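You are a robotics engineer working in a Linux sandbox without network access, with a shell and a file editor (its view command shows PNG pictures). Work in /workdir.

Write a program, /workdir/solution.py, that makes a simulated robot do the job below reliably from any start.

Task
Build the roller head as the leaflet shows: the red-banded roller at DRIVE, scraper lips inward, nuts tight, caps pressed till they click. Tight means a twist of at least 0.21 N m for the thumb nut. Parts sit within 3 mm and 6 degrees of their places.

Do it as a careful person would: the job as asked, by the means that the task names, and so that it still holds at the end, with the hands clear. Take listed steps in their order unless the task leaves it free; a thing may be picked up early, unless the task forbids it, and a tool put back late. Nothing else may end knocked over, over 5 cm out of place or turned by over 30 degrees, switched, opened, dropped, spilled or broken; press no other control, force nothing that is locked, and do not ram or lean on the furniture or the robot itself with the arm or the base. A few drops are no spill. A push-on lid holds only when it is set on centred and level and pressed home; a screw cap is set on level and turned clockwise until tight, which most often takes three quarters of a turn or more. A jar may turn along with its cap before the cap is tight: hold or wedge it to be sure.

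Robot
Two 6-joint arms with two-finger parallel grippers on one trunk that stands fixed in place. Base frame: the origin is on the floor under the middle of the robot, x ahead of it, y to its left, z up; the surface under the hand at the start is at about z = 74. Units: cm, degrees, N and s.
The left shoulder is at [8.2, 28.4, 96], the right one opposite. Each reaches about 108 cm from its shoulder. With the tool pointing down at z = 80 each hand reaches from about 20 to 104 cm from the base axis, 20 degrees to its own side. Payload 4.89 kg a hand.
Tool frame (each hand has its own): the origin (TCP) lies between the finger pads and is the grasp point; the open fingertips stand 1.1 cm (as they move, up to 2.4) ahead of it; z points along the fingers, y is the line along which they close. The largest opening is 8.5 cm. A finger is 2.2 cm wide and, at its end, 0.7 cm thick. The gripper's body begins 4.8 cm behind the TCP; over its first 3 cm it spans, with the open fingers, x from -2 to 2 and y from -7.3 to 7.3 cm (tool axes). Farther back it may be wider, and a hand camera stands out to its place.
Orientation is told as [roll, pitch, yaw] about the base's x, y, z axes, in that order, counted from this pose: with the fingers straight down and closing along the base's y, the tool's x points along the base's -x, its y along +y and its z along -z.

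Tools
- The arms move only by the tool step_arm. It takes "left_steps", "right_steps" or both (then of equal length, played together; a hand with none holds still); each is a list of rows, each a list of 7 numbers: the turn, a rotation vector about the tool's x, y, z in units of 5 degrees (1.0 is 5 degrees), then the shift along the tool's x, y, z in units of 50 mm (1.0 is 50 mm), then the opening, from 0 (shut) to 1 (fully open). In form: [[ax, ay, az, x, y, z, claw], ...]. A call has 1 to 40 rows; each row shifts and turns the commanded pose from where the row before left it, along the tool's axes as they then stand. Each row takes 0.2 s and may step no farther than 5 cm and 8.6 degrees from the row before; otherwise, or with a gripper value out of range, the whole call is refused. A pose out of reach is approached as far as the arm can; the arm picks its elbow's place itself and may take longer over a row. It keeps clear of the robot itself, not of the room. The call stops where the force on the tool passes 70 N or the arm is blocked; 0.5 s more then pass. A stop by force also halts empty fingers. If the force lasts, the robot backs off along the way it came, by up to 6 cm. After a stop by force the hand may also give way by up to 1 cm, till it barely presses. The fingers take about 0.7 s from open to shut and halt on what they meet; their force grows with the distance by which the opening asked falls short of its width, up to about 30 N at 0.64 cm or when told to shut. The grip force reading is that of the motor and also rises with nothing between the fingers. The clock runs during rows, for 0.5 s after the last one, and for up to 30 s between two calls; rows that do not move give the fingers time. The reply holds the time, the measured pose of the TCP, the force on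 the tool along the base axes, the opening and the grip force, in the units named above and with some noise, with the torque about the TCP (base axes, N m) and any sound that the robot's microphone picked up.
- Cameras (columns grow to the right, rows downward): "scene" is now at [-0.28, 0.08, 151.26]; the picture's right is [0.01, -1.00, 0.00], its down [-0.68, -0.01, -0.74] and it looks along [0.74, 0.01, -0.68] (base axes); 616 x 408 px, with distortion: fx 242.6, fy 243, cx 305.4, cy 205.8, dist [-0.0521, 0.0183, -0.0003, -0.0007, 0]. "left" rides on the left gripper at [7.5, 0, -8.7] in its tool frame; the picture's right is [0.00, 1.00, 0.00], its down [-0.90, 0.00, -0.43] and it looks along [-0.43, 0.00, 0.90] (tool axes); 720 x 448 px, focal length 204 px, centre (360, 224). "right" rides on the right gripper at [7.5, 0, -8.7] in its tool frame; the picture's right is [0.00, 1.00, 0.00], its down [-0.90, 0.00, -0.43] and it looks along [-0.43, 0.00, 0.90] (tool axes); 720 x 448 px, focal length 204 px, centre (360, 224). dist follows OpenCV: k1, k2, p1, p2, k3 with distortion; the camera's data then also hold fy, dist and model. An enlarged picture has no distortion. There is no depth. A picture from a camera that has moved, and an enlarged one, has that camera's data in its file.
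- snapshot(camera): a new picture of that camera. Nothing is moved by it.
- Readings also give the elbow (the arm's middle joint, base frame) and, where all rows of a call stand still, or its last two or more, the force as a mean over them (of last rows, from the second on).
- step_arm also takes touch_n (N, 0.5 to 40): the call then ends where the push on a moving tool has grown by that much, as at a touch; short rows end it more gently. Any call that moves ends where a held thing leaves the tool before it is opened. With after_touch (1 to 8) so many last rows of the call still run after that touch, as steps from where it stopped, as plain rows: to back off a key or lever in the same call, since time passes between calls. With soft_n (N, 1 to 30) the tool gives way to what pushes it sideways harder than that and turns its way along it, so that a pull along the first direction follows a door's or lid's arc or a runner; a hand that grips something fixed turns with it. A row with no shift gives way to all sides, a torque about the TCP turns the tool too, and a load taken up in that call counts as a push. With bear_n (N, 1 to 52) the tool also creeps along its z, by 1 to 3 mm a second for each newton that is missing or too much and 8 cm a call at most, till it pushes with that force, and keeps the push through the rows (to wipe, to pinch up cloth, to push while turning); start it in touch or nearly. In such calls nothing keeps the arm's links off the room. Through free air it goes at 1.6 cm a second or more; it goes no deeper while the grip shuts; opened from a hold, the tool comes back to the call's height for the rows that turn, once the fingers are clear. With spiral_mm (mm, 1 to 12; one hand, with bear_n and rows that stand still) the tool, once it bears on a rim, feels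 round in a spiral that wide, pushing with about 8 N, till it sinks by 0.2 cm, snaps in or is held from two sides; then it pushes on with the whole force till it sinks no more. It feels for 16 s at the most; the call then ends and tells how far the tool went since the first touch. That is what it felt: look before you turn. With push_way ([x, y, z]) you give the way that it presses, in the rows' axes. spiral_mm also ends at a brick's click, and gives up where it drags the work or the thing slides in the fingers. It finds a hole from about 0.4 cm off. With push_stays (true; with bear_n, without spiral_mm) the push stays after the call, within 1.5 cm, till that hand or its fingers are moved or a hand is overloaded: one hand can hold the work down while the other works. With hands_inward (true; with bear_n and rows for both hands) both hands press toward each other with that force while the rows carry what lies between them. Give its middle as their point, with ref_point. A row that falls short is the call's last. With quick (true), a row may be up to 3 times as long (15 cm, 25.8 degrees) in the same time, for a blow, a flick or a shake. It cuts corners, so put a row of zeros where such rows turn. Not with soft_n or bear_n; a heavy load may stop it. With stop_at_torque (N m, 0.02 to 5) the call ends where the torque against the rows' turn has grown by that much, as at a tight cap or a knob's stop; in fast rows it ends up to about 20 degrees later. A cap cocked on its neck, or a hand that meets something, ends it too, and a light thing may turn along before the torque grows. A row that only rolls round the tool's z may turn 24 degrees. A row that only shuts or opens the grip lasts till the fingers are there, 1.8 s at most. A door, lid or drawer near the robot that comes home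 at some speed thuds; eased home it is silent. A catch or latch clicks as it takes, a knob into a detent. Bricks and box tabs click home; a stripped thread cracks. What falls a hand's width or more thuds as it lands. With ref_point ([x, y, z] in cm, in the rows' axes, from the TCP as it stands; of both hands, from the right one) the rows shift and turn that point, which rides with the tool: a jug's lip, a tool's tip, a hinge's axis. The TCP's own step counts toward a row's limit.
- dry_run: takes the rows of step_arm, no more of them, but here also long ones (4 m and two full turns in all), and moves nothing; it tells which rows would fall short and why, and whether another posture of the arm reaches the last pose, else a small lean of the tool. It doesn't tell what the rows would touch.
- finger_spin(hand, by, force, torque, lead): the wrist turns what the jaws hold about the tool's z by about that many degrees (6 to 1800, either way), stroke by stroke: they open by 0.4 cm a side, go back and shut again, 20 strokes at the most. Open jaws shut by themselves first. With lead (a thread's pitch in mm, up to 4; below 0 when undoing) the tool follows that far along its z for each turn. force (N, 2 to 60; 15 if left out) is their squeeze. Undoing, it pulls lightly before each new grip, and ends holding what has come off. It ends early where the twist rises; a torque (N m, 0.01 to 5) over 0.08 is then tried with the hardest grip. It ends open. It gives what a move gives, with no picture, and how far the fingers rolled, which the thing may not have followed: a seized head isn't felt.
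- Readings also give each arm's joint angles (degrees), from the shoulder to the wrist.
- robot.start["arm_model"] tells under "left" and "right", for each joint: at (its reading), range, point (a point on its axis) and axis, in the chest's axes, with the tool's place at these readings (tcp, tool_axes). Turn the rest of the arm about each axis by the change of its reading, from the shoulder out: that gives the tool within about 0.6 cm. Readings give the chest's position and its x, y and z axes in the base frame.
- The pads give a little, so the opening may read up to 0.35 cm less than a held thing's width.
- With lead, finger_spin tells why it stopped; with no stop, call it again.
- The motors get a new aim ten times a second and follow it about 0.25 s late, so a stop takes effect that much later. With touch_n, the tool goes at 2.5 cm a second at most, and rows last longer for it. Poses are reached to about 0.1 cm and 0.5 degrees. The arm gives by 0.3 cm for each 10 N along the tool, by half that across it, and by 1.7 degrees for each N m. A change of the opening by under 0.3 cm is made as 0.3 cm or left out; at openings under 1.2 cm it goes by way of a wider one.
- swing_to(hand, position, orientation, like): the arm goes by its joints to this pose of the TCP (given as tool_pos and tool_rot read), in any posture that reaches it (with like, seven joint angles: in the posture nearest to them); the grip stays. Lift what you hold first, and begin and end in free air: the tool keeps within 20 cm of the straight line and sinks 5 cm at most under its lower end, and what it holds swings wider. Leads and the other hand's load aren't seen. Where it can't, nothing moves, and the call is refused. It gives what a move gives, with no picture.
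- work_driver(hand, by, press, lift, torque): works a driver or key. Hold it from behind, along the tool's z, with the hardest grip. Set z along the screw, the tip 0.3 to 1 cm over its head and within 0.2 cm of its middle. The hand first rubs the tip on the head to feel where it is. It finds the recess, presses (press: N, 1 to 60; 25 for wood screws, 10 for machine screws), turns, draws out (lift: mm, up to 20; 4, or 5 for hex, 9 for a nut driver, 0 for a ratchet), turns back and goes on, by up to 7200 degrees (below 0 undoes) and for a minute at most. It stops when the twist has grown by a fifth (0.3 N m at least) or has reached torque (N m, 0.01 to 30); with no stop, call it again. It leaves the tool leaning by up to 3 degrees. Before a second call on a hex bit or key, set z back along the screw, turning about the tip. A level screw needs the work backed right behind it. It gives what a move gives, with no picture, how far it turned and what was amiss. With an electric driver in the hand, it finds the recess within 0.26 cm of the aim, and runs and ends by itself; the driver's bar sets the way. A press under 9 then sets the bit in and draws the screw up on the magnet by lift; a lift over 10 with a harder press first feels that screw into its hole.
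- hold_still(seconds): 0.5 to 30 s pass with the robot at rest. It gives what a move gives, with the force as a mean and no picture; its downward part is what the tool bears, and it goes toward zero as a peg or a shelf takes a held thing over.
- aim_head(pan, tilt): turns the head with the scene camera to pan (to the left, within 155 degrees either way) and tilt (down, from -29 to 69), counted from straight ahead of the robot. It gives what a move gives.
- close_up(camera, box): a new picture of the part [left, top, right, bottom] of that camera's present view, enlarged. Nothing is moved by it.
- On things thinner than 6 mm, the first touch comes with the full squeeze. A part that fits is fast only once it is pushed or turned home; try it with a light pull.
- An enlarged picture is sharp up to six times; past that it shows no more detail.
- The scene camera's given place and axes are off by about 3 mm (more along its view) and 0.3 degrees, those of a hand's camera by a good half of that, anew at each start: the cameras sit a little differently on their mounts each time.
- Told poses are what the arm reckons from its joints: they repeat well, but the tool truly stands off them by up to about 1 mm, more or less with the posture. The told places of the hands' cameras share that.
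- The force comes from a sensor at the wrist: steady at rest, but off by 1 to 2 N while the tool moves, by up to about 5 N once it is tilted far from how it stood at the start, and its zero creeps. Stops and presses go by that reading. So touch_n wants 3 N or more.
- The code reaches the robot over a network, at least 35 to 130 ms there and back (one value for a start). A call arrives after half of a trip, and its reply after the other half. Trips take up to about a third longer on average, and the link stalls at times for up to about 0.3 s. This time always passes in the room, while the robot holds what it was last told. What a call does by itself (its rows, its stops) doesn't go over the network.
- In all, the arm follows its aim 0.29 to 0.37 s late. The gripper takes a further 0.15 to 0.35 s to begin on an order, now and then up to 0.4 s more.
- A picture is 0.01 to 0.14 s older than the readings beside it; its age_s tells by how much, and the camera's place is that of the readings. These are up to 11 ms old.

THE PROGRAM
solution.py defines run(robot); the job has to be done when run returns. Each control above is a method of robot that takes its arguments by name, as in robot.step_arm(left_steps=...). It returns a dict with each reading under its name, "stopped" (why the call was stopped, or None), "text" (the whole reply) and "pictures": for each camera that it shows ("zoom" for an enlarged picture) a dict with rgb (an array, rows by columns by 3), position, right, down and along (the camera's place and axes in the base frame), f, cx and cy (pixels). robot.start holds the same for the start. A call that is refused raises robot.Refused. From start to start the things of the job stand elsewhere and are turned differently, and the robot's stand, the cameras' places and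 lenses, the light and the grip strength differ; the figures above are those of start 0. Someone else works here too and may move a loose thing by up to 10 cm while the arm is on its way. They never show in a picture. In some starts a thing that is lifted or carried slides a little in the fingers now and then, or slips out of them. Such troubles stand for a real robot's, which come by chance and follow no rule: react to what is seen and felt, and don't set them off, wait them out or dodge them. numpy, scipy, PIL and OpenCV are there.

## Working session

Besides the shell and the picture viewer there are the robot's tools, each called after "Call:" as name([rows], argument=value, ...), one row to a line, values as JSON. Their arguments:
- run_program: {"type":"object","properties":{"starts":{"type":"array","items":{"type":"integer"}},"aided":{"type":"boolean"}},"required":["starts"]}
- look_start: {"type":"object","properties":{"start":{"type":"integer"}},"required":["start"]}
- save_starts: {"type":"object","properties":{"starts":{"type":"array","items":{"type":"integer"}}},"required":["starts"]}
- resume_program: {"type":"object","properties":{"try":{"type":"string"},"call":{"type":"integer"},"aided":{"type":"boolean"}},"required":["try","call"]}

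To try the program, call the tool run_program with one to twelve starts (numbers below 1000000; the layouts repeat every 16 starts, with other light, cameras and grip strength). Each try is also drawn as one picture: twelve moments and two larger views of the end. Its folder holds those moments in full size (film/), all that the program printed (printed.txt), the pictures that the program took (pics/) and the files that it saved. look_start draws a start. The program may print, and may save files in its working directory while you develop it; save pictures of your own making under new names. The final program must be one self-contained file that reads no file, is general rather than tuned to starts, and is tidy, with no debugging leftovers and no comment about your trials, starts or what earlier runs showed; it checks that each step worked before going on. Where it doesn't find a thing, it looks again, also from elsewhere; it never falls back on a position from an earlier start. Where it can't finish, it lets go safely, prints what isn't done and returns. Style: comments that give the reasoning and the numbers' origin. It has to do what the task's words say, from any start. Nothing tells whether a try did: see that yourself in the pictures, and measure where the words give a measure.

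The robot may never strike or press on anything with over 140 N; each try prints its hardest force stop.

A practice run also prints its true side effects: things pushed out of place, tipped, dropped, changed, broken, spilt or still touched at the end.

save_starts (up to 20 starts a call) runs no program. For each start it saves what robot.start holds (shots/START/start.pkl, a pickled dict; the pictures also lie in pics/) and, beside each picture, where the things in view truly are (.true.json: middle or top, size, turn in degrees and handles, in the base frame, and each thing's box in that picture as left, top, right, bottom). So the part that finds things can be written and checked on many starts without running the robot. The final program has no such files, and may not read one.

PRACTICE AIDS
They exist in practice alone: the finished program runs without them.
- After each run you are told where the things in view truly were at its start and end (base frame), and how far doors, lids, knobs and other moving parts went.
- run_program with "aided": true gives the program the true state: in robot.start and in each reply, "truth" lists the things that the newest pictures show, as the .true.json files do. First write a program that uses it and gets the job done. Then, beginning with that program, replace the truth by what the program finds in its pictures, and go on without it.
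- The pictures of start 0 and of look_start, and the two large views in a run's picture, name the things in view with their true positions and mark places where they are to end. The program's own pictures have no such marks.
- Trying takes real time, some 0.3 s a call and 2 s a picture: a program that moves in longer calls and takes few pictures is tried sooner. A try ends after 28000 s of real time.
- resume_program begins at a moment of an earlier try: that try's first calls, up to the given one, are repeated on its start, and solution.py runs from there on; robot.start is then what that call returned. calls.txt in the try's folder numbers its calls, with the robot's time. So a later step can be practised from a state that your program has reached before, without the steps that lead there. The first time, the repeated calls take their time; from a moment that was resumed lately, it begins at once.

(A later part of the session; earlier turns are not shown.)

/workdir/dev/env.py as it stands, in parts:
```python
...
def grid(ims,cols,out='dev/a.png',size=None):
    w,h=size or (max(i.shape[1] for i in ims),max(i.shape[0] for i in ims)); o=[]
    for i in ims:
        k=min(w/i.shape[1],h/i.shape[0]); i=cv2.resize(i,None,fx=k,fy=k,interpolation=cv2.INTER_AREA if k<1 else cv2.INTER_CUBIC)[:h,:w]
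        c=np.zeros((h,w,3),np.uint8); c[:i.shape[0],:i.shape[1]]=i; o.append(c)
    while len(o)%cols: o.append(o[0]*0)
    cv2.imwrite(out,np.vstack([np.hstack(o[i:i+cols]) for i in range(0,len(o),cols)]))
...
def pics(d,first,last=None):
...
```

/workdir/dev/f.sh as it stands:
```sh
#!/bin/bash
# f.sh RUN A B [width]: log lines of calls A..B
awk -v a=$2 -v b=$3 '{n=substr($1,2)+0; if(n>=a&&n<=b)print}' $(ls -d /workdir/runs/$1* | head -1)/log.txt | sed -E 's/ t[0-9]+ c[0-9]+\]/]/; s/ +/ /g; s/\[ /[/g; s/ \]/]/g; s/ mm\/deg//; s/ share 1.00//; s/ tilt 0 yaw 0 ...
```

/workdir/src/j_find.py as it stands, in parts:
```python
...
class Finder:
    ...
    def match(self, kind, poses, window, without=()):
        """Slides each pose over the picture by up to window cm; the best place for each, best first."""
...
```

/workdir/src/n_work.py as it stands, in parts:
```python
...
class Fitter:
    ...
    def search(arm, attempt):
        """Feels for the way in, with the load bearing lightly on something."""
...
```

```bash
cd /workdir && grep -n "not in its place" runs/030_start238/log.txt | cut -c1-100; dev/f.sh 030_start238 250 600 170 | grep -v settle | awk '/MOVE bush/{n++} n>=2' | grep -n "" | sed -n 1,90p | cut -d: -f2- | grep -v "review.*\(gear\|cap\|nut\|sprocket\)" | tail -62
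```

```text
307:[312 t556 c48] TROUBLE the bush at the IDLE end is not in its place 
[287] MOVE bush left bush at the IDLE end 6.8 lean 27
[290] review bush [73.99 40.73 75.05] tilt 67 yaw -96 score 0.57 colour 1.00 worth 6.8 moved [0.16 -0.02 0.06]
[291] measure bush score 0.62 [-0.15 -0.01 0.64 -0.63 0.35 0.38]
[296] at [-0.18 -0. 0.42 0.06 0.07 -0.02]
[297] gripped 2.52 2.6 [-0.54 -0.83 -0.08] 37.5
[299] measure bush score 0.75 share 0.77 [-0.61 -0.06 0.42 0.12 0.47 1.12]
[301] measure bush score 0.74 share 0.77 [-0.12 0.07 -0.19 0.05 1.32 0.]
[303] measure frame score 0.59 share 0.77 [0.66 0.13 0.9 0.08 -0.1 -0.07]
[303] measure frame score 0.00 share 0.02 [0.89 -0.24 1.14 0.02 0.02 -0.01]
[303] measure idle roller score 0.51 share 0.21 [0.15 0.03 -0.25 0.13 0.25 1.89]
[305] measure bush score 0.74 share 0.77 [-0.03 0.01 -0. 0.03 0.03 -0.]
[309] lowered [0.67 0.19 1.13 0. -0.58 -0.08] [0.15 -0.08 6.28] [-0.05 -0.25 -0.03] False
[312] measure bush score 0.54 share 0.57 [1.41 0.12 0.54 -0.07 -0.56 -0.]
[312] measure bush score 0.54 share 0.57 [1.38 0.12 -4.45 -0.06 -0.56 -0.]
[312] measure bush score 0.12 share 0.56 [-0.8 -4.39 3.53 10.06 -1.96 -0.06]
[312] measure bush score 0.30 share 0.70 [2.39 -1.72 -0.79 -1.89 10.51 0.06]
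[312] measure bush score 0.27 share 0.73 [-0.82 -0.01 -4.81 -0.39 10.16 0.03]
[312] measure bush score 0.21 share 0.20 [0.57 -3.99 -1.08 -4.27 6.42 0.08]
[312] measure bush score 0.21 share 0.16 [-5.29 -0.04 3.15 1.52 -5.24 -0.03]
[312] measure bush score 0.64 share 0.17 [-6.73 -0.23 -1.53 -0.69 14.46 -0.04]
[312] TROUBLE the bush at the IDLE end is not in its place 
[322] frame frame [81.54 -0.6 75.45] tilt 0 yaw -178 score 0.71 share 0.97 colour 0.83 worth 104.3 [-0. 0.06 -0.01]
[322] review bush [83.52 -0.46 87.17] tilt 9 yaw 2 score 0.48 share 0.57 colour 0.03 worth 2.1 moved [-0.74 0.12 -0.04]
[322] 
[325] measure frame score 0.68 [-0.11 -0.06 0.59 -0. 0. -0.07]
[326] CHECKPOINT
[335] frame frame [81.49 -0.6 75.5] tilt 0 yaw -178 score 0.69 colour 0.83 worth 100.7 [-0.05 0.06 -0.02]
[335] 
[337] bush [84.27 -0.6 87.2] score 0.68 share 0.68 colour 0.75 worth 6.5 bush [84.22 -0.58 87.26] tilt 0 yaw 0 score 0.68 share 0.71 colour 0.75 worth 6.9 bush [84.24 -0.
[339] bush [84.34 -0.66 87.13] tilt 1 yaw 0 score 0.62 share 0.61 colour 0.58 worth 5.2 bush [84.34 -0.66 87.13] tilt 1 yaw 0 score 0.62 share 0.61 colour 0.58 worth 5.1 
[341] bush [84.51 0.11 88.02] tilt 17 yaw -0 score 0.36 share 0.36 colour 0.59 worth 0.3
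[343] bush [84.24 -0.62 87.31] tilt 1 yaw -0 score 0.71 share 0.55 colour 0.99 worth 5.6 bush [84.23 -0.62 87.31] tilt 1 yaw -0 score 0.71 share 0.55 colour 0.99 worth 5.
[345] bush [84.26 -0.61 87.22] tilt 1 yaw 0 score 0.63 share 0.62 colour 0.61 worth 4.9 bush [84.26 -0.61 87.22] tilt 1 yaw 0 score 0.63 share 0.62 colour 0.60 worth 4.9 
[347] bush [84.16 -0.7 87.1] tilt 1 yaw -0 score 0.66 share 0.64 colour 0.97 worth 6.3 bush [84.16 -0.7 87.1] tilt 1 yaw -0 score 0.66 share 0.64 colour 0.97 worth 6.3 bu
[349] 
[351] bush [84.22 -0.49 87.14] tilt 1 yaw -0 score 0.70 share 0.69 colour 0.86 worth 7.2 bush [84.23 -0.49 87.14] tilt 1 yaw 0 score 0.69 share 0.70 colour 0.86 worth 7.2
[353] bush [84.14 -0.42 87.17] tilt 1 yaw 0 score 0.71 share 0.62 colour 0.88 worth 7.0 bush [84.14 -0.41 87.17] tilt 1 yaw 0 score 0.71 share 0.61 colour 0.88 worth 7.0 
[355] 
[357] 
[359] bush [84.06 -0.51 87.41] tilt 1 yaw 0 score 0.82 share 0.75 colour 0.74 worth 11.5 bush [84.06 -0.51 87.41] tilt 1 yaw 0 score 0.82 share 0.75 colour 0.74 worth 11.
[363] 
[365] 
[367] 
[369] 
[371] 
[374] 
[377] 
[379] 
[381] 
[384] 
[386] 
[388] 
[391] 
[393] 
[395] 
```

```bash
cd /workdir && cat src/k_eyes.py
```

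```text
class Eyes:
    """Decides where to look, and keeps the bench true to what the cameras show."""

    # Corners of all that can lie within the arms' reach, low at the front and tall at the back.
    SPAN = [(x, y, z) for x, z in ((54, TABLE), (114, TABLE + 19)) for y in (-68, 68)]

    def __init__(self, link, bench, arms):
        self.bench, self.arms, self.head = bench, arms, Head(link)
        self.calibrated, self.lost = False, set()

    def make_way(self, arm=None):
        """Only one arm is ever over the table, so the two cannot meet."""
        for other in self.arms:
            if other is not arm:
                other.park()

    def survey(self):
        """Looks over the whole table from the head."""
        self.make_way()
        bench, finder = self.bench, Finder(self.head.look(self.SPAN), self.bench)
        if bench.outline is None:
            bench.outline = finder.table_outline()
            finder.search_mats()
        if bench.all(FRAME):
            finder.review_frame()
        for kind in (LEAFLET, FRAME):
            finder.search(kind)
        finder.update()

    def calibrate(self):
        """Finds how each hand camera sits on its mount, from four sides of the frame."""
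        bench, frame = self.bench, self.bench.frame
        from_head, views = frame.pose, []
        for arm in self.arms:
            self.make_way(arm)
            out = unit((frame.middle - arm.linkage.base) * [1, 1, 0])
            rows, misses, reference = [], [], frame.pose
            for roll, tilt in ((-150, 0), (-50, 15), (50, 0), (150, 15)):
                facing = turn(Z, bearing(out)) @ turn(Y, -tilt) @ turn(Z, roll) @ DOWN
                pose = arm.raised(placed(facing, frame.pose[:3, 3] - 8 * out), 24)
                if pose is None:
                    continue
                arm.travel(pose)
                views.append(arm.look(frame.hull()))
                fit = self.measure(frame, views[-1:], 0.3 if len(views) > 1 else 1.0, stiffness(1, 2))
                if fit.score < SHOWN:
                    raise Trouble("the frame is not where the head saw it")
                bench.move_frame(fit.pose)
                # A camera that truly sits off by some change shows the frame off by its opposite.
                axes, lever = views[-1].pose[:3, :3], np.radians(fit.pose[:3, 3] - views[-1].eye)
                effect = np.block([[axes, np.cross(axes.T, lever).T], [0 * axes, axes]])
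                rows.append(np.c_[-effect, np.eye(6)])
                misses.append(difference(fit.pose, reference))
            # The mounts are good to 0.15 cm (more along the view) and 0.2 degrees, the robot's
            # own figures; and the frame stands level on the table.
            belief = np.diag(1 / np.r_[0.15, 0.15, 0.35, [0.2] * 3, 3, 3, 0.08, 0.05, 0.05, 3] ** 2)
            level = placed(turn(Z, bearing(reference[:3, 0])), [*reference[:2, 3], bench.height])
            pull, noise = belief @ np.r_[np.zeros(6), difference(level, reference)], stiffness(0.015, 0.05)
            change = np.linalg.solve(belief + sum(row.T @ noise @ row for row in rows),
                                     pull + sum(row.T @ noise @ miss for row, miss in zip(rows, misses)))
            LOG("lens", change, "residual", np.abs([miss - row @ change for row, miss in zip(rows, misses)]).max(0))
            arm.lens = arm.lens @ nudged(np.eye(4), change[:6])
            bench.move_frame(nudged(reference, change[6:]))
        frame.inspected = self.calibrated = True
        # What the head got wrong about the frame, it got wrong about everything.
        error = shift((frame.pose - from_head)[:3, 3] * [1, 1, 0])
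        self.head.error = error @ self.head.error
        for thing in bench.things:
            if not thing.inspected:
                thing.pose = error @ thing.pose
        self.read_labels(views)

    def follow_frame(self, attempt):
        """Measures the frame anew from near, after it has been pushed."""
        bench = self.bench
        top = apply(bench.frame.pose, 4 * circle(8) + (STUD_TOP + 3) * Z)
        arm = self.approach(top, bench.standing, attempt)
        fit = self.measure(bench.assembly(), [arm.look(bench.frame.hull(), 2)], 1.0,
                           stiffness([1, 1, 0.03], [0.05, 0.05, 2]), bench.standing)
        if fit.score < SHOWN:
            raise Trouble("the frame is not where the head saw it")
        bench.move_frame(fit.pose)
        bench.frame.inspected = True

    def read_labels(self, views):
        """Turns the frame's x toward DRIVE, the one word on its base that is printed in red."""
        frame, redness = self.bench.frame, {}
        patch = np.array([(x, y, 0) for x in np.arange(-1.6, 1.6, 0.05) for y in np.arange(-0.7, 0.7, 0.05)])
        for end, side in itertools.product((1, -1), repeat=2):
            points = apply(frame.pose, patch + [end * AXLE, side * 3.3, BASE_TOP])
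            tones = [np.log(sample(view.rgb, view.project(points)) + 6.0) @ [1, -1, 0]
                     for view in views if view.shows(points).all()]
            redness[end, side] = np.median([np.quantile(tone, 0.95) - np.median(tone) for tone in tones] or 0)
        LOG("labels", redness)
        if max(redness, key=redness.get)[0] < 0:
            frame.pose = frame.pose @ turn(Z, 180)

    def viewpoints(self, points, without=()):
        """(arm, pose) pairs from which a hand camera sees these points, the handiest first."""
        middle, found = points.mean(0), []
        distance = 11 + points[:, 2].max() - middle[2]  # the open fingers then leave 10 cm in sight
        blockers = [thing for thing in self.bench.all(FRAME, *PARTS)
                    if thing not in without and np.linalg.norm(thing.middle - middle) < 18]
        angles = np.array(list(itertools.product((0, 15, 30, 45), (0, 90, -90, 155, -155), (0, 5, 10))))
        for arm in self.arms:
            out = shift(middle) @ turn(Z, bearing(middle - arm.linkage.base))
            poses = np.array([out @ turn(Y, -tilt) @ turn(Z, roll) @ DOWN @ shift(0, 0, -distance - more)
                              for tilt, roll, more in angles])
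            costs = abs(angles) @ [1 / 25, 1 / 150, 1 / 5] + 1.5 * arm.parked
            usable = arm.reaches(poses)
            if usable.any():
                usable[usable] = arm.gaps(poses[usable], FULL_OPENING).min(0) > 1.5
            for pose, cost in zip(poses[usable], costs[usable]):
                eye, hidden = (pose @ arm.lens)[:3, 3], np.zeros(len(points), bool)
                for thing in blockers:
                    back = inverse(thing.pose)
                    hidden |= thing.kind.shape.hides(apply(back, points), apply(back, eye))
                # From straight above, a round part looks the same either way up.
                plumb = ramp(angle_between(eye - middle, Z), 15, 5)
                found.append((cost + 8 * hidden.mean() + 2 * plumb, arm, pose))
        return [(arm, pose) for _, arm, pose in sorted(found, key=lambda entry: entry[0])]

    def peephole(self, arm, hover, points):
        """A pose near hover from which the camera sees these points past the fingers and their load."""
        offsets = np.array([Z * 0, *(far * way + Z for far in (2.5, 5, 7.5) for way in circle(8))])
        poses, merits = np.array([shift(offset) @ hover for offset in offsets]), []
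        for pose, offset in zip(poses, offsets):
            view = arm.view(pose)
            view.blockers.append((arm.load.kind.shape, pose @ arm.grasp))
            merits.append(view.shows(points, 30).mean() - 0.03 * np.linalg.norm(offset))
        usable = arm.reaches(poses) & (arm.room(poses) > 1.0)
        return poses[np.where(usable, merits, -1).argmax()]

    def glance(self, arm, point):
        """Checks and looks for loose parts round a point, from where the hand is."""
        Finder(arm.look(point[None], 11), self.bench, point).update()

    def measure(self, thing, views, slack, belief, without=()):
        """Fits one thing in close-ups, leaving out what others hide."""
        others = [(other.kind.shape, other.pose) for other in self.bench.things
                  if other not in (thing, *without) and other.kind not in FIXTURES
                  and np.linalg.norm(other.middle - thing.middle) < other.kind.radius + thing.kind.radius + 8]
        views = [View(view.rgb, view.pose, view.focal, view.centre, view.blockers + others) for view in views]
        # A wide pull can draw a thing that has not moved onto the wrong edges, so a narrow one competes.
        fit = max((Fit(thing.kind.shape, thing.pose, views, pull, belief) for pull in (0.05, slack)),
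                  key=lambda fit: fit.score)
        LOG(f"    measure {thing.kind.name} score {fit.score:.2f} share {fit.share:.2f} mm/deg", difference(fit.pose, thing.pose) * [10, 10, 10, 1, 1, 1])
        return fit

    def approach(self, points, without=(), attempt=0):
        """Brings a hand camera over some points, from another side at each attempt; gives its arm."""
        chosen = []
        for arm, pose in self.viewpoints(points, without):
            if all(gap(pose, other)[1] > 60 for _, other in chosen):
                chosen.append((arm, pose))
        if not chosen:
            raise Trouble("a place cannot be looked at from near")
        arm, pose = chosen[attempt % len(chosen)]
        self.make_way(arm)
        arm.spread(FULL_OPENING)
        arm.travel(pose)
        return arm

    def inspect(self, points, without=(), attempt=0):
        self.glance(self.approach(points, without, attempt), points.mean(0))

    def confirm(self, thing, attempt):
        """Looks at a part from near, and strikes it off if it does not show."""
        thing.inspected = False
        try:
            self.inspect(apply(thing.pose, thing.kind.core), [thing], attempt)
        finally:
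            if not thing.inspected:
                self.bench.strike(thing)

    def hunt(self, kind):
        """Searches from near: behind all that is tall, on and round the frame, then everywhere."""
        bench, eye = self.bench, (self.head.error @ self.head.told)[:3, 3]
        tops = [thing.middle for thing in bench.things
                if thing.kind not in FIXTURES and np.ptp(thing.hull()[:, 2]) > 4]
        places = [eye + (top - eye) * (eye[2] - bench.height) / (eye[2] - top[2]) for top in tops]
        for frame in bench.all(FRAME):
            nooks = [(x, y, BASE_TOP) for y in (-4, 4) for x in (-7, 0, 7)]
            places += list(apply(frame.pose, nooks + [(-12, 0, 0), (12, 0, 0), (0, 0, STUD_TOP)]))
        places += [np.array([x, y, bench.height]) for x in (68, 85, 102) for y in range(-50, 51, 20)]
        visited = []
        for place in places:
            if len(bench.all(kind)) == kind.count:
                return
            if bench.inside(place) > 0 and all(np.linalg.norm(place - other) > 4 for other in visited):
                visited.append(place)
                with contextlib.suppress(Trouble):
                    self.inspect(place + 1.5 * circle(8) + Z)
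        self.lost.add(kind)

    def find(self, kind):
        """The unused things of a kind.  One that is missing may lie in the way, so it is sought first."""
        known = self.bench.all(kind)
        if len(known) < kind.count and (kind not in self.lost or all(thing.built for thing in known)):
            self.survey()
            self.hunt(kind)
        unused = [thing for thing in self.bench.all(kind) if not thing.built]
        if not unused:
            raise Missing(f"no {kind.name} is to be seen")
        return unused
```

```bash
cd /workdir && cat src/j_find.py; export OPENBLAS_NUM_THREADS=1; python - <<'E'
exec(open('/workdir/dev/env.py').read())
grid(pics('030_start238',[303,312,337,351]),2,size=(600,373))
E
```

```text
# ---------------------------------------------------------------------------
# Finding things: colour proposes places, and the edges of the models decide
# ---------------------------------------------------------------------------

def tints(rgb):
    """For each colour of the kit, how well every pixel shows it (0 to 1).

    The light's colour cancels when all is taken relative to the wooden top.  The bounds
    enclose the values measured on each kind of part.
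    """
    red, green, blue = cv2.split(np.log(cv2.GaussianBlur(rgb.astype(np.float32), (0, 0), 1) + 6))
    u, v, light = red - green, blue - green, green
    wood = (abs(u - 0.22) < 0.12) & (abs(v + 0.32) < 0.16) & (light > 4)
    usual = [np.median(value[wood]) for value in (u, v, light)] if wood.mean() > 0.02 else (0.21, -0.31, 5)
    u, v, light = u - np.float32(usual[0]), v - np.float32(usual[1]), light - np.float32(usual[2])
    grey = ramp(np.hypot(u + 0.2, v - 0.31), 0.2, 0.12)
    return {"wood": lambda: ramp(np.hypot(u, v), 0.16, 0.1),
            "purple": lambda: ramp(np.hypot(u + 0.09, v - 0.62), 0.2, 0.12),
            "white": lambda: grey * ramp(light, -0.7, -0.35),
            "grey": lambda: grey * ramp(light, 0.55, 0.2),
            "black": lambda: grey * ramp(light, 0.2, -0.2),
            "bronze": lambda: ramp(v, -0.1, -0.22) * ramp(u, -0.45, -0.3),
            "cream": lambda: ramp(u + 0.4 * v, -0.02, -0.07) * ramp(np.hypot(u, v), 0.36, 0.28)
            * ramp(v, 0.28, 0.2),
            "blue": lambda: ramp(u, -0.25, -0.4) * ramp(v, 0.45, 0.6),
            "green": lambda: ramp(u, -0.4, -0.55) * ramp(v, 0.3, 0.15),
            "red": lambda: ramp(u, 0.3, 0.5) * ramp(v, -0.1, 0.05)}


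def paint(mask, view, thing, value):
    """Fills a thing's silhouette."""
    for solid in thing.kind.shape.solids + thing.kind.shape.bulk:
        corners = np.concatenate([np.c_[solid.outline(), np.full(len(solid.outline()), z)]
                                  for z in (solid.low, solid.high)])
        pixels = np.clip(view.project(apply(thing.pose, corners)), -9000, 9000)
        cv2.fillConvexPoly(mask, cv2.convexHull(np.round(pixels).astype(np.int32)), value)


class Sighting(Thing):
    """A thing as one picture shows it.  score and colour are 0 to 1; worth ranks rivals."""

    def __init__(self, kind, guess, view, slack, belief):
        fit = Fit(kind.shape, guess, [view], slack, belief)
        if kind.twins and fit.score > 0.25:
            poses = [fit.pose] + [fit.pose @ twin for twin in kind.twins]
            # A twin that would have to stand on its head in the table is no rival.
            floor = apply(fit.pose, kind.hull)[:, 2].min() - 1
            best = max((pose for pose in poses if apply(pose, kind.hull)[:, 2].min() > floor),
                       key=lambda pose: view.agreement(kind.shape, pose))
            if best is not fit.pose:
                fit = Fit(kind.shape, best, [view], 2 / view.scale(best[:3, 3]), belief)
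        super().__init__(kind, kind.upright(fit.pose), score=fit.score)
        self.share, self.worth, self.colour = fit.share, view.agreement(kind.shape, fit.pose), 1.0
    # DEV
    def __repr__(self):  # DEV
        return f"{self.kind.name} {self.middle} tilt {self.tilt:.0f} yaw {bearing(self.pose[:3, 0]):.0f} score {self.score:.2f} share {self.share:.2f} colour {self.colour:.2f} worth {self.worth:.1f}"  # DEV


class Finder:
    """Looks for things in one picture: from the head, or from a hand that is near some focus."""

    def __init__(self, view, bench, focus=None):
        self.view, self.bench, self.own = view, bench, list(view.blockers)
        self.focus, self.near = focus, focus is not None
        self.tint = functools.lru_cache(None)(lambda colour, table=tints(view.rgb): table[colour]())
        green = cv2.GaussianBlur(view.rgb[..., 1].astype(np.float32), (0, 0), 1)
        self.relief = cv2.morphologyEx(green, cv2.MORPH_GRADIENT, np.ones((5, 5))) / (green + 20)

    def piece(self, point, radius, without=(), scale=np.inf):
        """A piece of the picture that knows what may stand in the way of that point."""
        piece, sight = self.view.around(point, radius, scale), unit(point - self.view.eye)
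        piece.blockers = self.own + [
            (thing.kind.shape, thing.pose) for thing in self.bench.things
            if thing not in without and thing.kind not in FIXTURES
            and np.linalg.norm(np.cross(thing.middle - point, sight)) < radius + thing.kind.radius]
        return piece

    def table_outline(self):
        """The corners of the large smooth stretches of wood."""
        smooth = np.uint8((self.tint("wood") > 0.5) & (self.relief < 0.16))
        _, labels, stats, _ = cv2.connectedComponentsWithStats(
            cv2.morphologyEx(smooth, cv2.MORPH_OPEN, np.ones((9, 9), np.uint8)))
        areas = stats[1:, cv2.CC_STAT_AREA]
        large = np.isin(labels, 1 + np.flatnonzero(areas > 0.1 * areas.sum()))
        hull = cv2.convexHull(cv2.findNonZero(np.uint8(large)))
        return self.view.at_height(hull[:, 0], self.bench.height)[:, :2].astype(np.float32)

    def spots(self, kind):
        """Pixels at the middle of patches of a kind's colour that nothing known accounts for."""
        view, bench = self.view, self.bench
        free = np.zeros(view.rgb.shape[:2], np.uint8)
        top = np.concatenate([np.c_[bench.outline, np.full(len(bench.outline), bench.height + rise)]
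                              for rise in (0, 1.5)])
        top = top[(top - view.eye) @ view.pose[:3, 2] > 0]
        cv2.fillConvexPoly(free, cv2.convexHull(np.clip(view.project(top), -9000, 9000).astype(np.int32)), 1)
        grounds = bench.all(*MATS)
        if self.near and kind.colour not in ("white", "grey"):  # the ledges themselves are grey
            grounds += bench.ledges()
        for thing in sorted(bench.things, key=lambda thing: thing.middle[2]):
            paint(free, view, thing, int(thing in grounds))
        patch = self.tint(kind.colour) * free
        if kind is GEAR:  # hardly paler than the wood, but toothed
            patch *= ramp(self.relief, 0.08, 0.2)
        size = kind.blob * view.scale(view.at_height(view.size / 2, bench.height))
        step = max(1, int(size / 8))
        patch = cv2.resize(patch, None, fx=1 / step, fy=1 / step, interpolation=cv2.INTER_AREA)
        inner, outer = (cv2.GaussianBlur(patch, (0, 0), width * size / step, borderType=cv2.BORDER_CONSTANT)
                        for width in (0.3, 0.5 * kind.radius / kind.blob + 0.5))
        patch = inner - outer
        for _ in range(kind.count + 7):
            _, height, _, peak = cv2.minMaxLoc(patch)
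            if height < 0.06:
                return
            yield (np.array(peak) + 0.5) * step
            cv2.circle(patch, peak, int((0.75 * size + 0.25 * size * kind.radius / kind.blob) / step), 0, -1)

    def rested(self, kind, rest, pixel, verge=0.0):
        """The pose in which a thing, resting so, has its middle on a pixel.

        It is put on a ledge if that is less than verge cm beyond the ledge's edge.
        """
        pose = rest @ shift(-kind.middle)
        rise = -apply(pose, kind.hull)[:, 2].min()
        floor = self.bench.floor(kind, self.view.at_height(pixel, self.bench.height + MAT_TOP + rise))
        for ledge in self.bench.ledges()[::-1] if kind in PARTS else ():
            solid = ledge.kind.shape.solids[0]
            top = apply(ledge.pose, [[0, 0, solid.low], [0, 0, solid.high]])[:, 2].max()
            point = apply(inverse(ledge.pose), self.view.at_height(pixel, top + rise))
            if top + rise < self.view.eye[2] and solid.side_distance(point[:2]) < verge:
                floor = top
        return shift(self.view.at_height(pixel, floor + rise)) @ pose

    def match(self, kind, poses, window, without=()):
        """Slides each pose over the picture by up to window cm; the best place for each, best first."""
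        point = np.mean([apply(pose, kind.middle) for pose in poses], 0)
        piece = self.piece(point, kind.radius + window, without, 30 / kind.radius)
        reach = int(window * piece.scale(point)) + 1
        gx, gy = piece.slopes(0)
        xx, xy, yy = (gx * gx).sum(-1), (gx * gy).sum(-1), (gy * gy).sum(-1)
        layers = []
        for angle in np.radians(np.arange(0, 180, 15)):
            across = xx * np.cos(angle) ** 2 + xy * np.sin(2 * angle) + yy * np.sin(angle) ** 2
            power = np.maximum(across - 4 * (xx + yy - across), 0).astype(np.float32)
            layers.append(cv2.blur(cv2.dilate(power / (power + 3), np.ones((2, 2))), (2, 2), anchor=(0, 0)))
        grid = np.stack(np.meshgrid(*map(np.arange, piece.size)), -1)
        layers.append(sample(self.tint(kind.colour), self.view.project(piece.eye + piece.rays(grid)))[..., 0])
        windows = np.lib.stride_tricks.sliding_window_view(
            np.pad(layers, ((0, 0), (reach, reach), (reach, reach))), (2 * reach + 1,) * 2, (1, 2))
        found = []
        for pose in poses:
            _, pixels, normals, share = piece.outline(kind.shape, pose, 150)
            if share < 0.3 or len(pixels) < 15:
                continue
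            bins = np.round(np.degrees(np.arctan2(normals[:, 1], normals[:, 0])) / 15).astype(int) % 12
            edges = windows[(bins, *np.round(pixels).astype(int).T[::-1])].mean(0)
            core = np.clip(np.round(piece.project(apply(pose, kind.core))), 0, piece.size - 1).astype(int)
            scores = edges * (0.4 + windows[(-1, *core.T[::-1])].mean(0))
            middle, best = apply(pose, kind.middle), cv2.minMaxLoc(scores)
            moved = piece.at_height(piece.project(middle) + best[3] - reach, middle[2])
            found.append((best[1], shift(moved - middle) @ pose))
        return [pose for _, pose in sorted(found, key=lambda pair: -pair[0])]

    def sight(self, kind, pose, without=()):
        """Fits a thing.  It is taken to rest flat on its floor unless the picture says otherwise."""
        # The mats' edges are rounded, and show as lines only in a coarse picture.
        piece = self.piece(apply(pose, kind.middle), kind.radius + 1, without, 5 if kind in MATS else np.inf)
        slack = 0.06 * kind.radius + 0.05
        resting = stiffness([1.5, 1.5, 0.06], [0.3, 0.3, 8])
        leaning = stiffness([1.5, 1.5, 0.5 if self.near else 0.1], 8)  # the head cannot tell heights
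        seen = Sighting(kind, pose, piece, slack, leaning if kind in PARTS else resting)
        if kind in PARTS and seen.score > 0.25:
            axis = seen.pose[:3, 2]
            flat = turn_onto(axis, axis * [0, 0, 1] if abs(axis[2]) > 0.7 else axis * [1, 1, 0]) @ seen.pose
            flat = self.rested(kind, placed(flat, 0), self.view.project(seen.middle))
            rival = Sighting(kind, flat, piece, slack / 2, resting)
            lowest = min(seen.hull(), key=lambda point: point[2])
            sunk = lowest[2] < min(self.bench.floor(BUSH, point) for point in (lowest, seen.middle)) - 0.45
            if sunk or rival.worth > seen.worth - 0.1 * abs(seen.worth):
                seen = rival
        core = apply(seen.pose, kind.core)
        core = core[piece.shows(core)] if piece.shows(core).sum() > 5 else core
        seen.colour = sample(self.tint(kind.colour), self.view.project(core)).mean()
        if kind in ROLLERS and self.banded(seen.pose, piece) == (kind is IDLE):
            seen.colour = 0.0
        return seen

    @staticmethod
    def banded(pose, view):
        """Whether a roller is redder at its bands than 1 cm nearer its middle; None if they are hidden."""
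        out, heights = np.tile(circle(36), (2, 1)), np.repeat([2.3, 9.9], 36)[:, None]
        points = apply(pose, 2.5 * out + heights * Z)
        shown = ((out @ pose[:3, :3].T * unit(view.eye - points)).sum(1) > 0.3) & view.shows(points)
        if shown.sum() < 6:
            return None
        inward = np.sign(6.1 - heights[shown]) * [1.0, -0.3, -0.15, 0, 0.15, 0.3]
        pixels = view.project(points[shown, None] + inward[..., None] * pose[:3, 2])
        tones = np.log(sample(view.rgb, pixels) + 6.0) @ [1, -1, 0]
        LOG("     red", round(np.median(tones.max(1) - tones[:, 0]), 2))
        return np.median(tones.max(1) - tones[:, 0]) > 0.15

    def best_at(self, kind, pixel, window, without=(), first=(), verge=0.0):
        """The best account of a kind of thing about a pixel, in any resting pose."""
        poses = self.match(kind, [*first, *(self.rested(kind, rest, pixel, verge) for rest in kind.rests)],
                           window, without)
        chosen = []
        # A shape looks a little different where it has slid to, so the best are slid again.
        for pose in poses and self.match(kind, poses[:10], window / 2, without):
            if len(chosen) < 3 and all(angle_between(pose[:3, 2], other[:3, 2]) > 40
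                                       or kind.radius > 4 and gap(pose, other)[1] > 25 for other in chosen):
                chosen.append(pose)
        return max((self.sight(kind, pose, without) for pose in chosen),
                   key=lambda seen: seen.worth, default=None)

    def search(self, kind):
        """Adds the missing things of a kind to the bench; a sure one ousts a doubtful one."""
        bench = self.bench
        if sum(not thing.doubtful for thing in bench.all(kind)) >= kind.count:
            return
        found = []
        for spot in self.spots(kind):
            # Close to the edge of a ledge, the thing may lie on it or below it.
            levels = {round(self.rested(kind, kind.rests[0], spot, verge)[2, 3]): verge
                      for verge in (-1, 1, 0)}
            found += [self.best_at(kind, spot, 0.6 * kind.blob + 0.2 * kind.radius, verge=verge)
                      for verge in levels.values()]
        LOG("   ", *[seen for seen in found if seen and seen.score > 0.35])
        for seen in sorted(filter(None, found), key=lambda seen: -seen.worth):
            if not self.credible(seen):
                continue
            weakest = min(bench.all(kind), key=lambda thing: thing.score, default=None)
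            if len(bench.all(kind)) == kind.count and weakest.doubtful and not seen.doubtful:
                bench.strike(weakest)
            if len(bench.all(kind)) < kind.count:
                bench.things.append(Thing(kind, seen.pose, self.settles(seen), seen.score))

    def search_mats(self):
        """The two mats differ only in their holders, so they are told apart as a pair."""
        table = [[self.best_at(kind, spot, 12) for kind in MATS]
                 for spot in itertools.islice(self.spots(MATS[0]), 2)]
        LOG("   ", *[seen for row in table for seen in row])
        pairs = [[row[column] for row, column in zip(table, order)] for order in ((0, 1), (1, 0))]
        pairs = [[seen for seen in pair if seen and seen.colour > 0.3] for pair in pairs]
        for seen in max(pairs, key=lambda pair: (len(pair), sum(seen.worth for seen in pair))):
            self.bench.things.append(Thing(seen.kind, seen.pose))

    def credible(self, seen, without=()):
        """Whether a sighting is good enough, and possible beside all that is known."""
        core = points_as_balls(apply(seen.pose, seen.kind.core))
        others = [thing for thing in self.bench.things if thing not in without and thing.kind not in FIXTURES]
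        taken = [thing.gaps(core[:, None]) < 0.3 * (thing not in self.bench.ledges()) for thing in others]
        clash = np.any(taken, 0).mean() > 0.35
        # The leaflet shows pictures of the parts, and nothing of the kit lies behind it.
        printed = any(leaflet.kind.shape.hides(apply(inverse(leaflet.pose), seen.middle[None]),
                                               apply(inverse(leaflet.pose), self.view.eye))[0]
                      for leaflet in self.bench.all(LEAFLET))
        disproved = seen.doubtful and sum(
            phantom.kind is seen.kind and np.linalg.norm(phantom.middle - seen.middle) < 3
            for phantom in self.bench.phantoms) > 1
        # Gloss can bleach a part; with all its edges showing, a trace of its colour will do.
        coloured = seen.colour > (0.05 if seen.score > 0.68 else 0.3)
        in_reach = seen.kind in FIXTURES or np.hypot(*seen.middle[:2]) < 125
        return (seen.score > FOUND and seen.share > 0.3 and coloured and in_reach
                and self.bench.inside(seen.middle) > -1 and not (clash or printed or disproved))

    def sees(self, thing):
        """Whether enough of a thing would show here, and large enough, to be missed."""
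        piece = self.piece(thing.middle, thing.kind.radius + 1, [thing])
        return piece.outline(thing.kind.shape, thing.pose, 100)[3] > 0.6 and piece.scale(thing.middle) > 9

    def settles(self, seen):
        """Whether a part's pose can be relied on: seen from near, and either clearly or head on."""
        return self.near and seen.kind in PARTS and (
            not seen.doubtful or np.linalg.norm(seen.middle - self.focus) < 5)

    def review(self, thing):
        """Corrects a thing's pose, or strikes it off if it is not where it should show."""
        kind, alone, pixel = thing.kind, [thing], self.view.project(thing.middle)
        seen = self.sight(kind, thing.pose, alone)
        # A shape also matches a bit of itself a good way off, so a poor match is sought farther.
        for window in (1.5, max(3.0, 0.7 * kind.radius)):
            if seen.score < 0.65 or not self.credible(seen, alone) or window == 1.5 and not thing.inspected:
                other = self.best_at(kind, pixel, window, alone, [thing.pose, seen.pose])
                seen = max(filter(None, (seen, other)),
                           key=lambda seen: (self.credible(seen, alone), seen.worth))
        LOG("    review", seen, "moved", seen.middle - thing.middle)
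        moved = np.linalg.norm(seen.middle - thing.middle) > 1.5
        if not self.credible(seen, alone):
            self.bench.strike(thing)
        elif self.settles(seen) or moved or not thing.inspected:
            thing.pose, thing.inspected = seen.pose, self.settles(seen)
            thing.score = seen.score if moved else max(seen.score, thing.score)

    def review_frame(self):
        """Follows the frame, and all that is built on it, if it has been pushed elsewhere."""
        bench, frame, whole = self.bench, self.bench.frame, self.bench.assembly()
        seen = self.sight(whole.kind, frame.pose, bench.standing)
        LOG("    frame", seen, seen.middle - frame.middle)
        if not frame.inspected or seen.score < FOUND or gap(seen.pose, frame.pose)[0] > 1.5:
            # Someone may move a thing by 10 cm, so it is sought a little farther than that.
            seen = self.best_at(whole.kind, self.view.project(frame.middle), 12, bench.standing, [frame.pose])
            if seen and seen.score > FOUND:
                pose = min(seen.pose @ spins(360, 180), key=lambda pose: gap(pose, frame.pose)[1])
                distance, angle = gap(pose, frame.pose)
                if distance > 0.8 or angle > 3:  # less is left to the hand cameras, which see it better
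                    bench.move_frame(pose)
                    frame.inspected = False

    def update(self):
        """Brings the loose parts on the bench into line with this picture."""
        for kind in PARTS:
            for thing in self.bench.all(kind):
                if thing.loose and self.sees(thing):
                    self.review(thing)
        for kind in (FRAME, *PARTS):
            self.search(kind)
```

View /workdir/dev/a.png

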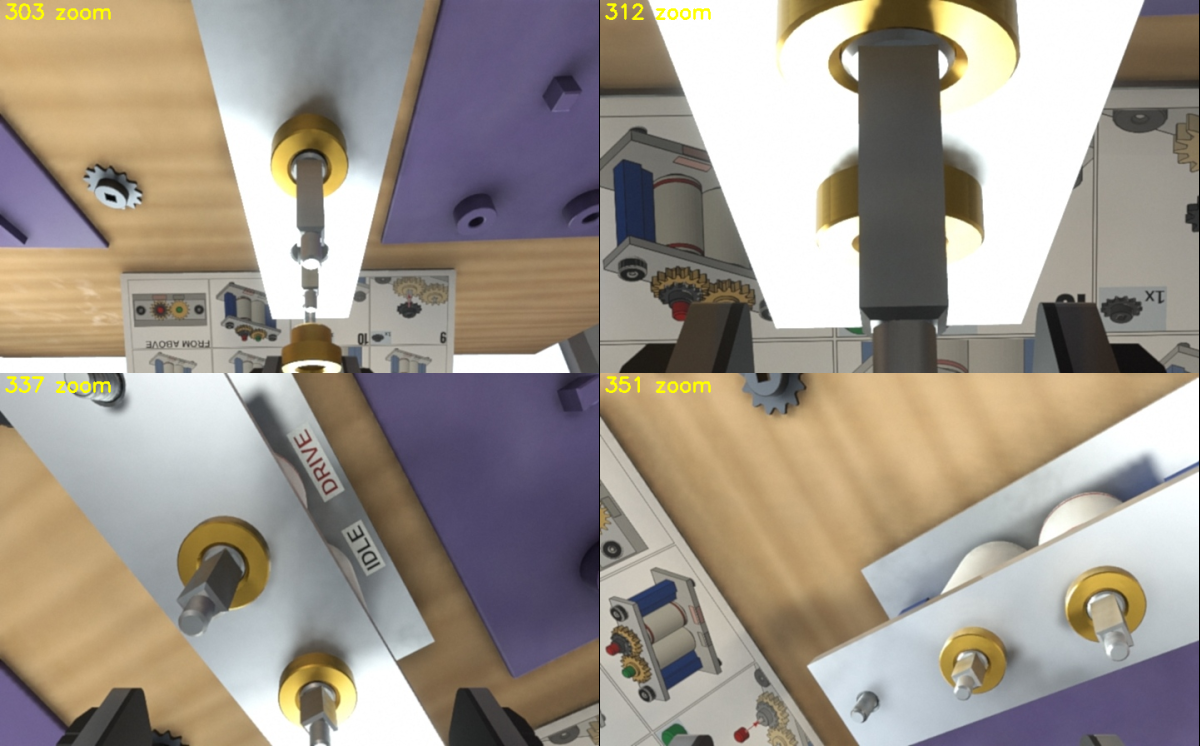

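```bash
cd /workdir && cat src/g_bench.py | sed -n 1,200p; grep -n "^SURE\|^FOUND\|^SHOWN\|^FAINT\|SURE,\|FAINT =" src/*.py
```

```text
# ---------------------------------------------------------------------------
# What stands where
# ---------------------------------------------------------------------------

TABLE = 74.0  # the task's figure
AMPLE = 4.0  # gaps wider than this are not told apart

# Shares of a model's edges that a picture has to bear out.  A true match has 0.6 to 0.9.
SURE = 0.6  # more than shadows and reflections give
FOUND = 0.42  # worth a closer look
SHOWN = 0.4  # for a thing that is expected in that very place
FAINT = 0.28  # the same for a black nut between black fingers


class Trouble(Exception):
    """Something did not work; it may be tried again."""

    weight = 1  # how much of a step's patience it uses up


class Dropped(Trouble):
    """A part has slipped out of the fingers."""


class Missing(Trouble):
    """A thing was looked for everywhere in vain."""

    weight = 7


class Thing:
    def __init__(self, kind, pose, inspected=False, score=1.0):
        self.kind, self.pose, self.score = kind, pose, score
        self.inspected = inspected  # seen from near by a hand camera since it last moved
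        self.built = self.held = False
        self.failed = []  # holds that did not bring it to its seat
        self.slid = []  # from where and which way it was to be slid

    @property
    def loose(self):
        return self.kind in PARTS and not self.built and not self.held

    @property
    def doubtful(self):
        return self.loose and self.score < SURE

    @property
    def margin(self):
        """The berth that it is given: its place may be off, and what is tall topples at a touch."""
        if self.built or self.kind is FRAME:
            return 0.0
        tall = self.loose and np.ptp(self.hull()[:, 2]) > 8
        return (0.1 if self.inspected or self.kind in FIXTURES else 0.5) + 0.6 * tall

    @property
    def middle(self):
        return apply(self.pose, self.kind.middle)

    @property
    def tilt(self):
        return angle_between(self.pose[:3, 2], Z)

    def hull(self):
        return apply(self.pose, self.kind.hull)

    def gaps(self, balls):
        """For each row of balls, the least distance to this thing."""
        hull = self.hull()
        near = np.ones(balls.shape[:-1], bool)
        for axis, (low, high) in enumerate(zip(hull.min(0), hull.max(0))):
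            near &= abs(balls[..., axis] - (low + high) / 2) - balls[..., 3] < (high - low) / 2 + AMPLE
        gaps = np.full(near.shape, AMPLE, np.float32)
        if near.any():
            close = balls[near]
            gaps[near] = self.kind.shape.distance(apply(inverse(self.pose), close[:, :3])) - close[:, 3]
        return np.minimum(gaps.min(-1), AMPLE)


class Bench:
    """The table with the frame, the parts, and the fixtures that must only be kept clear of."""

    def __init__(self):
        self.height = TABLE
        self.outline = None  # the table top's corners
        self.things = []
        self.phantoms = []  # doubtful things that a second look did not bear out

    def all(self, *kinds):
        return [thing for thing in self.things if thing.kind in kinds]

    @property
    def frame(self):
        if not self.all(FRAME):
            raise Trouble("the frame is not to be seen")
        return self.all(FRAME)[0]

    @property
    def standing(self):
        """The frame and all that is built on it."""
        return [self.frame] + [thing for thing in self.things if thing.built]

    def assembly(self):
        """All that stands as one thing, since the parts soon hide most of the frame."""
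        kind, back = copy.copy(FRAME), inverse(self.frame.pose)
        kind.shape = Group([(thing.kind.shape, back @ thing.pose) for thing in self.standing])
        return Thing(kind, self.frame.pose)

    def strays(self):
        """Loose parts that lie on the frame or lean on it."""
        base, back = FRAME.shape.solids[0], inverse(self.frame.pose)
        return [thing for thing in self.things if thing.loose and not thing.doubtful
                and base.side_distance(apply(back @ thing.pose, thing.kind.core)[:, :2]).min() < 0]

    def strike(self, thing):
        if thing in self.things:
            self.things.remove(thing)
            if thing.doubtful:
                self.phantoms.append(thing)

    def inside(self, point):
        """How far a point lies inside the table's edge."""
        return cv2.pointPolygonTest(self.outline, (float(point[0]), float(point[1])), True)

    @staticmethod
    def lies_on(mat, point):
        return abs(apply(inverse(mat.pose), point)[:2]).max() < 12.8

    def floor(self, kind, point):
        """The height on which a thing of this kind would rest at a point."""
        for mat in self.all(*MATS) if kind not in FIXTURES else ():
            if self.lies_on(mat, point):
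                return self.height + MAT_TOP + (kind is PLATE and mat.kind is PLATE_MAT)  # on its rails
        return self.height

    def ledges(self):
        """The built things on which a dropped part may come to lie, the upper first."""
        return [plate for plate in self.all(PLATE) if plate.built] + self.all(FRAME)

    def gaps(self, balls, without=()):
        """Gaps between rows of balls and the table, then each thing near them."""
        gaps = [np.minimum((balls[..., 2] - balls[..., 3]).min(-1) - self.height, AMPLE)]
        flat = balls.reshape(-1, 4)
        low, high = (flat[:, :3] - flat[:, 3:]).min(0), (flat[:, :3] + flat[:, 3:]).max(0)
        for thing in self.things:
            hull = thing.hull()
            near = (hull.min(0) < high + AMPLE).all() and (hull.max(0) > low - AMPLE).all()
            if near and thing not in without:
                gaps.append(thing.gaps(balls) - thing.margin)
        return np.array(gaps)

    def move_frame(self, pose):
        """Takes a better pose for the frame; all that is built goes along."""
        change = pose @ inverse(self.frame.pose)
        for thing in self.standing:
            thing.pose = change @ thing.pose


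src/g_bench.py:9:SURE = 0.6  # more than shadows and reflections give
src/g_bench.py:10:FOUND = 0.42  # worth a closer look
src/g_bench.py:11:SHOWN = 0.4  # for a thing that is expected in that very place
src/g_bench.py:12:FAINT = 0.28  # the same for a black nut between black fingers
```

```bash
cd /workdir && python - <<'E'
import glob,re,collections,numpy as np
D=collections.defaultdict(list)
for f in glob.glob('runs/0[23]*/log.txt'):
    L=open(f).read().split('\n')
    for i,l in enumerate(L):
        m=re.match(r'\[(\d+) .*\]   seat (\w+)',l)
        if m:
            ms=[]
            j=i-1
            while L[j].startswith('['+m[1]+' ') and 'measure' in L[j]:
                q=re.search(r'score (\S+) share (\S+)',L[j]); ms.append((float(q[1]),float(q[2]))); j-=1
            if ms: D[m[2]].append((*max(ms),len(ms)))
for k,v in D.items():
    v=np.array(v); print(k,len(v),'score',np.quantile(v[:,0],[0,.02,.1,.5]).round(2),'share',np.quantile(v[:,1],[0,.02,.1,.5]).round(2),'multi',(v[:,2]>1).sum())
E
```

```text
bush 188 score [0.63 0.71 0.75 0.81] share [0.57 0.66 0.75 0.82] multi 0
drive 48 score [0.63 0.66 0.71 0.8 ] share [0.72 0.95 0.97 1.  ] multi 0
idle 48 score [0.58 0.66 0.7  0.76] share [0.71 0.72 0.75 0.96] multi 1
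scraper 97 score [0.69 0.7  0.75 0.89] share [0.07 0.1  0.12 0.82] multi 1
plate 47 score [0.76 0.81 0.84 0.88] share [0.86 0.87 0.89 0.91] multi 0
nut 90 score [0.46 0.51 0.53 0.63] share [1. 1. 1. 1.] multi 36
gear 90 score [0.75 0.76 0.78 0.83] share [0.88 0.89 0.91 0.95] multi 0
sprocket 44 score [0.69 0.69 0.72 0.81] share [0.87 0.94 0.95 0.98] multi 0
red 101 score [0.74 0.75 0.79 0.85] share [1. 1. 1. 1.] multi 0
green 80 score [0.68 0.73 0.78 0.83] share [0.83 0.83 0.84 1.  ] multi 0
```

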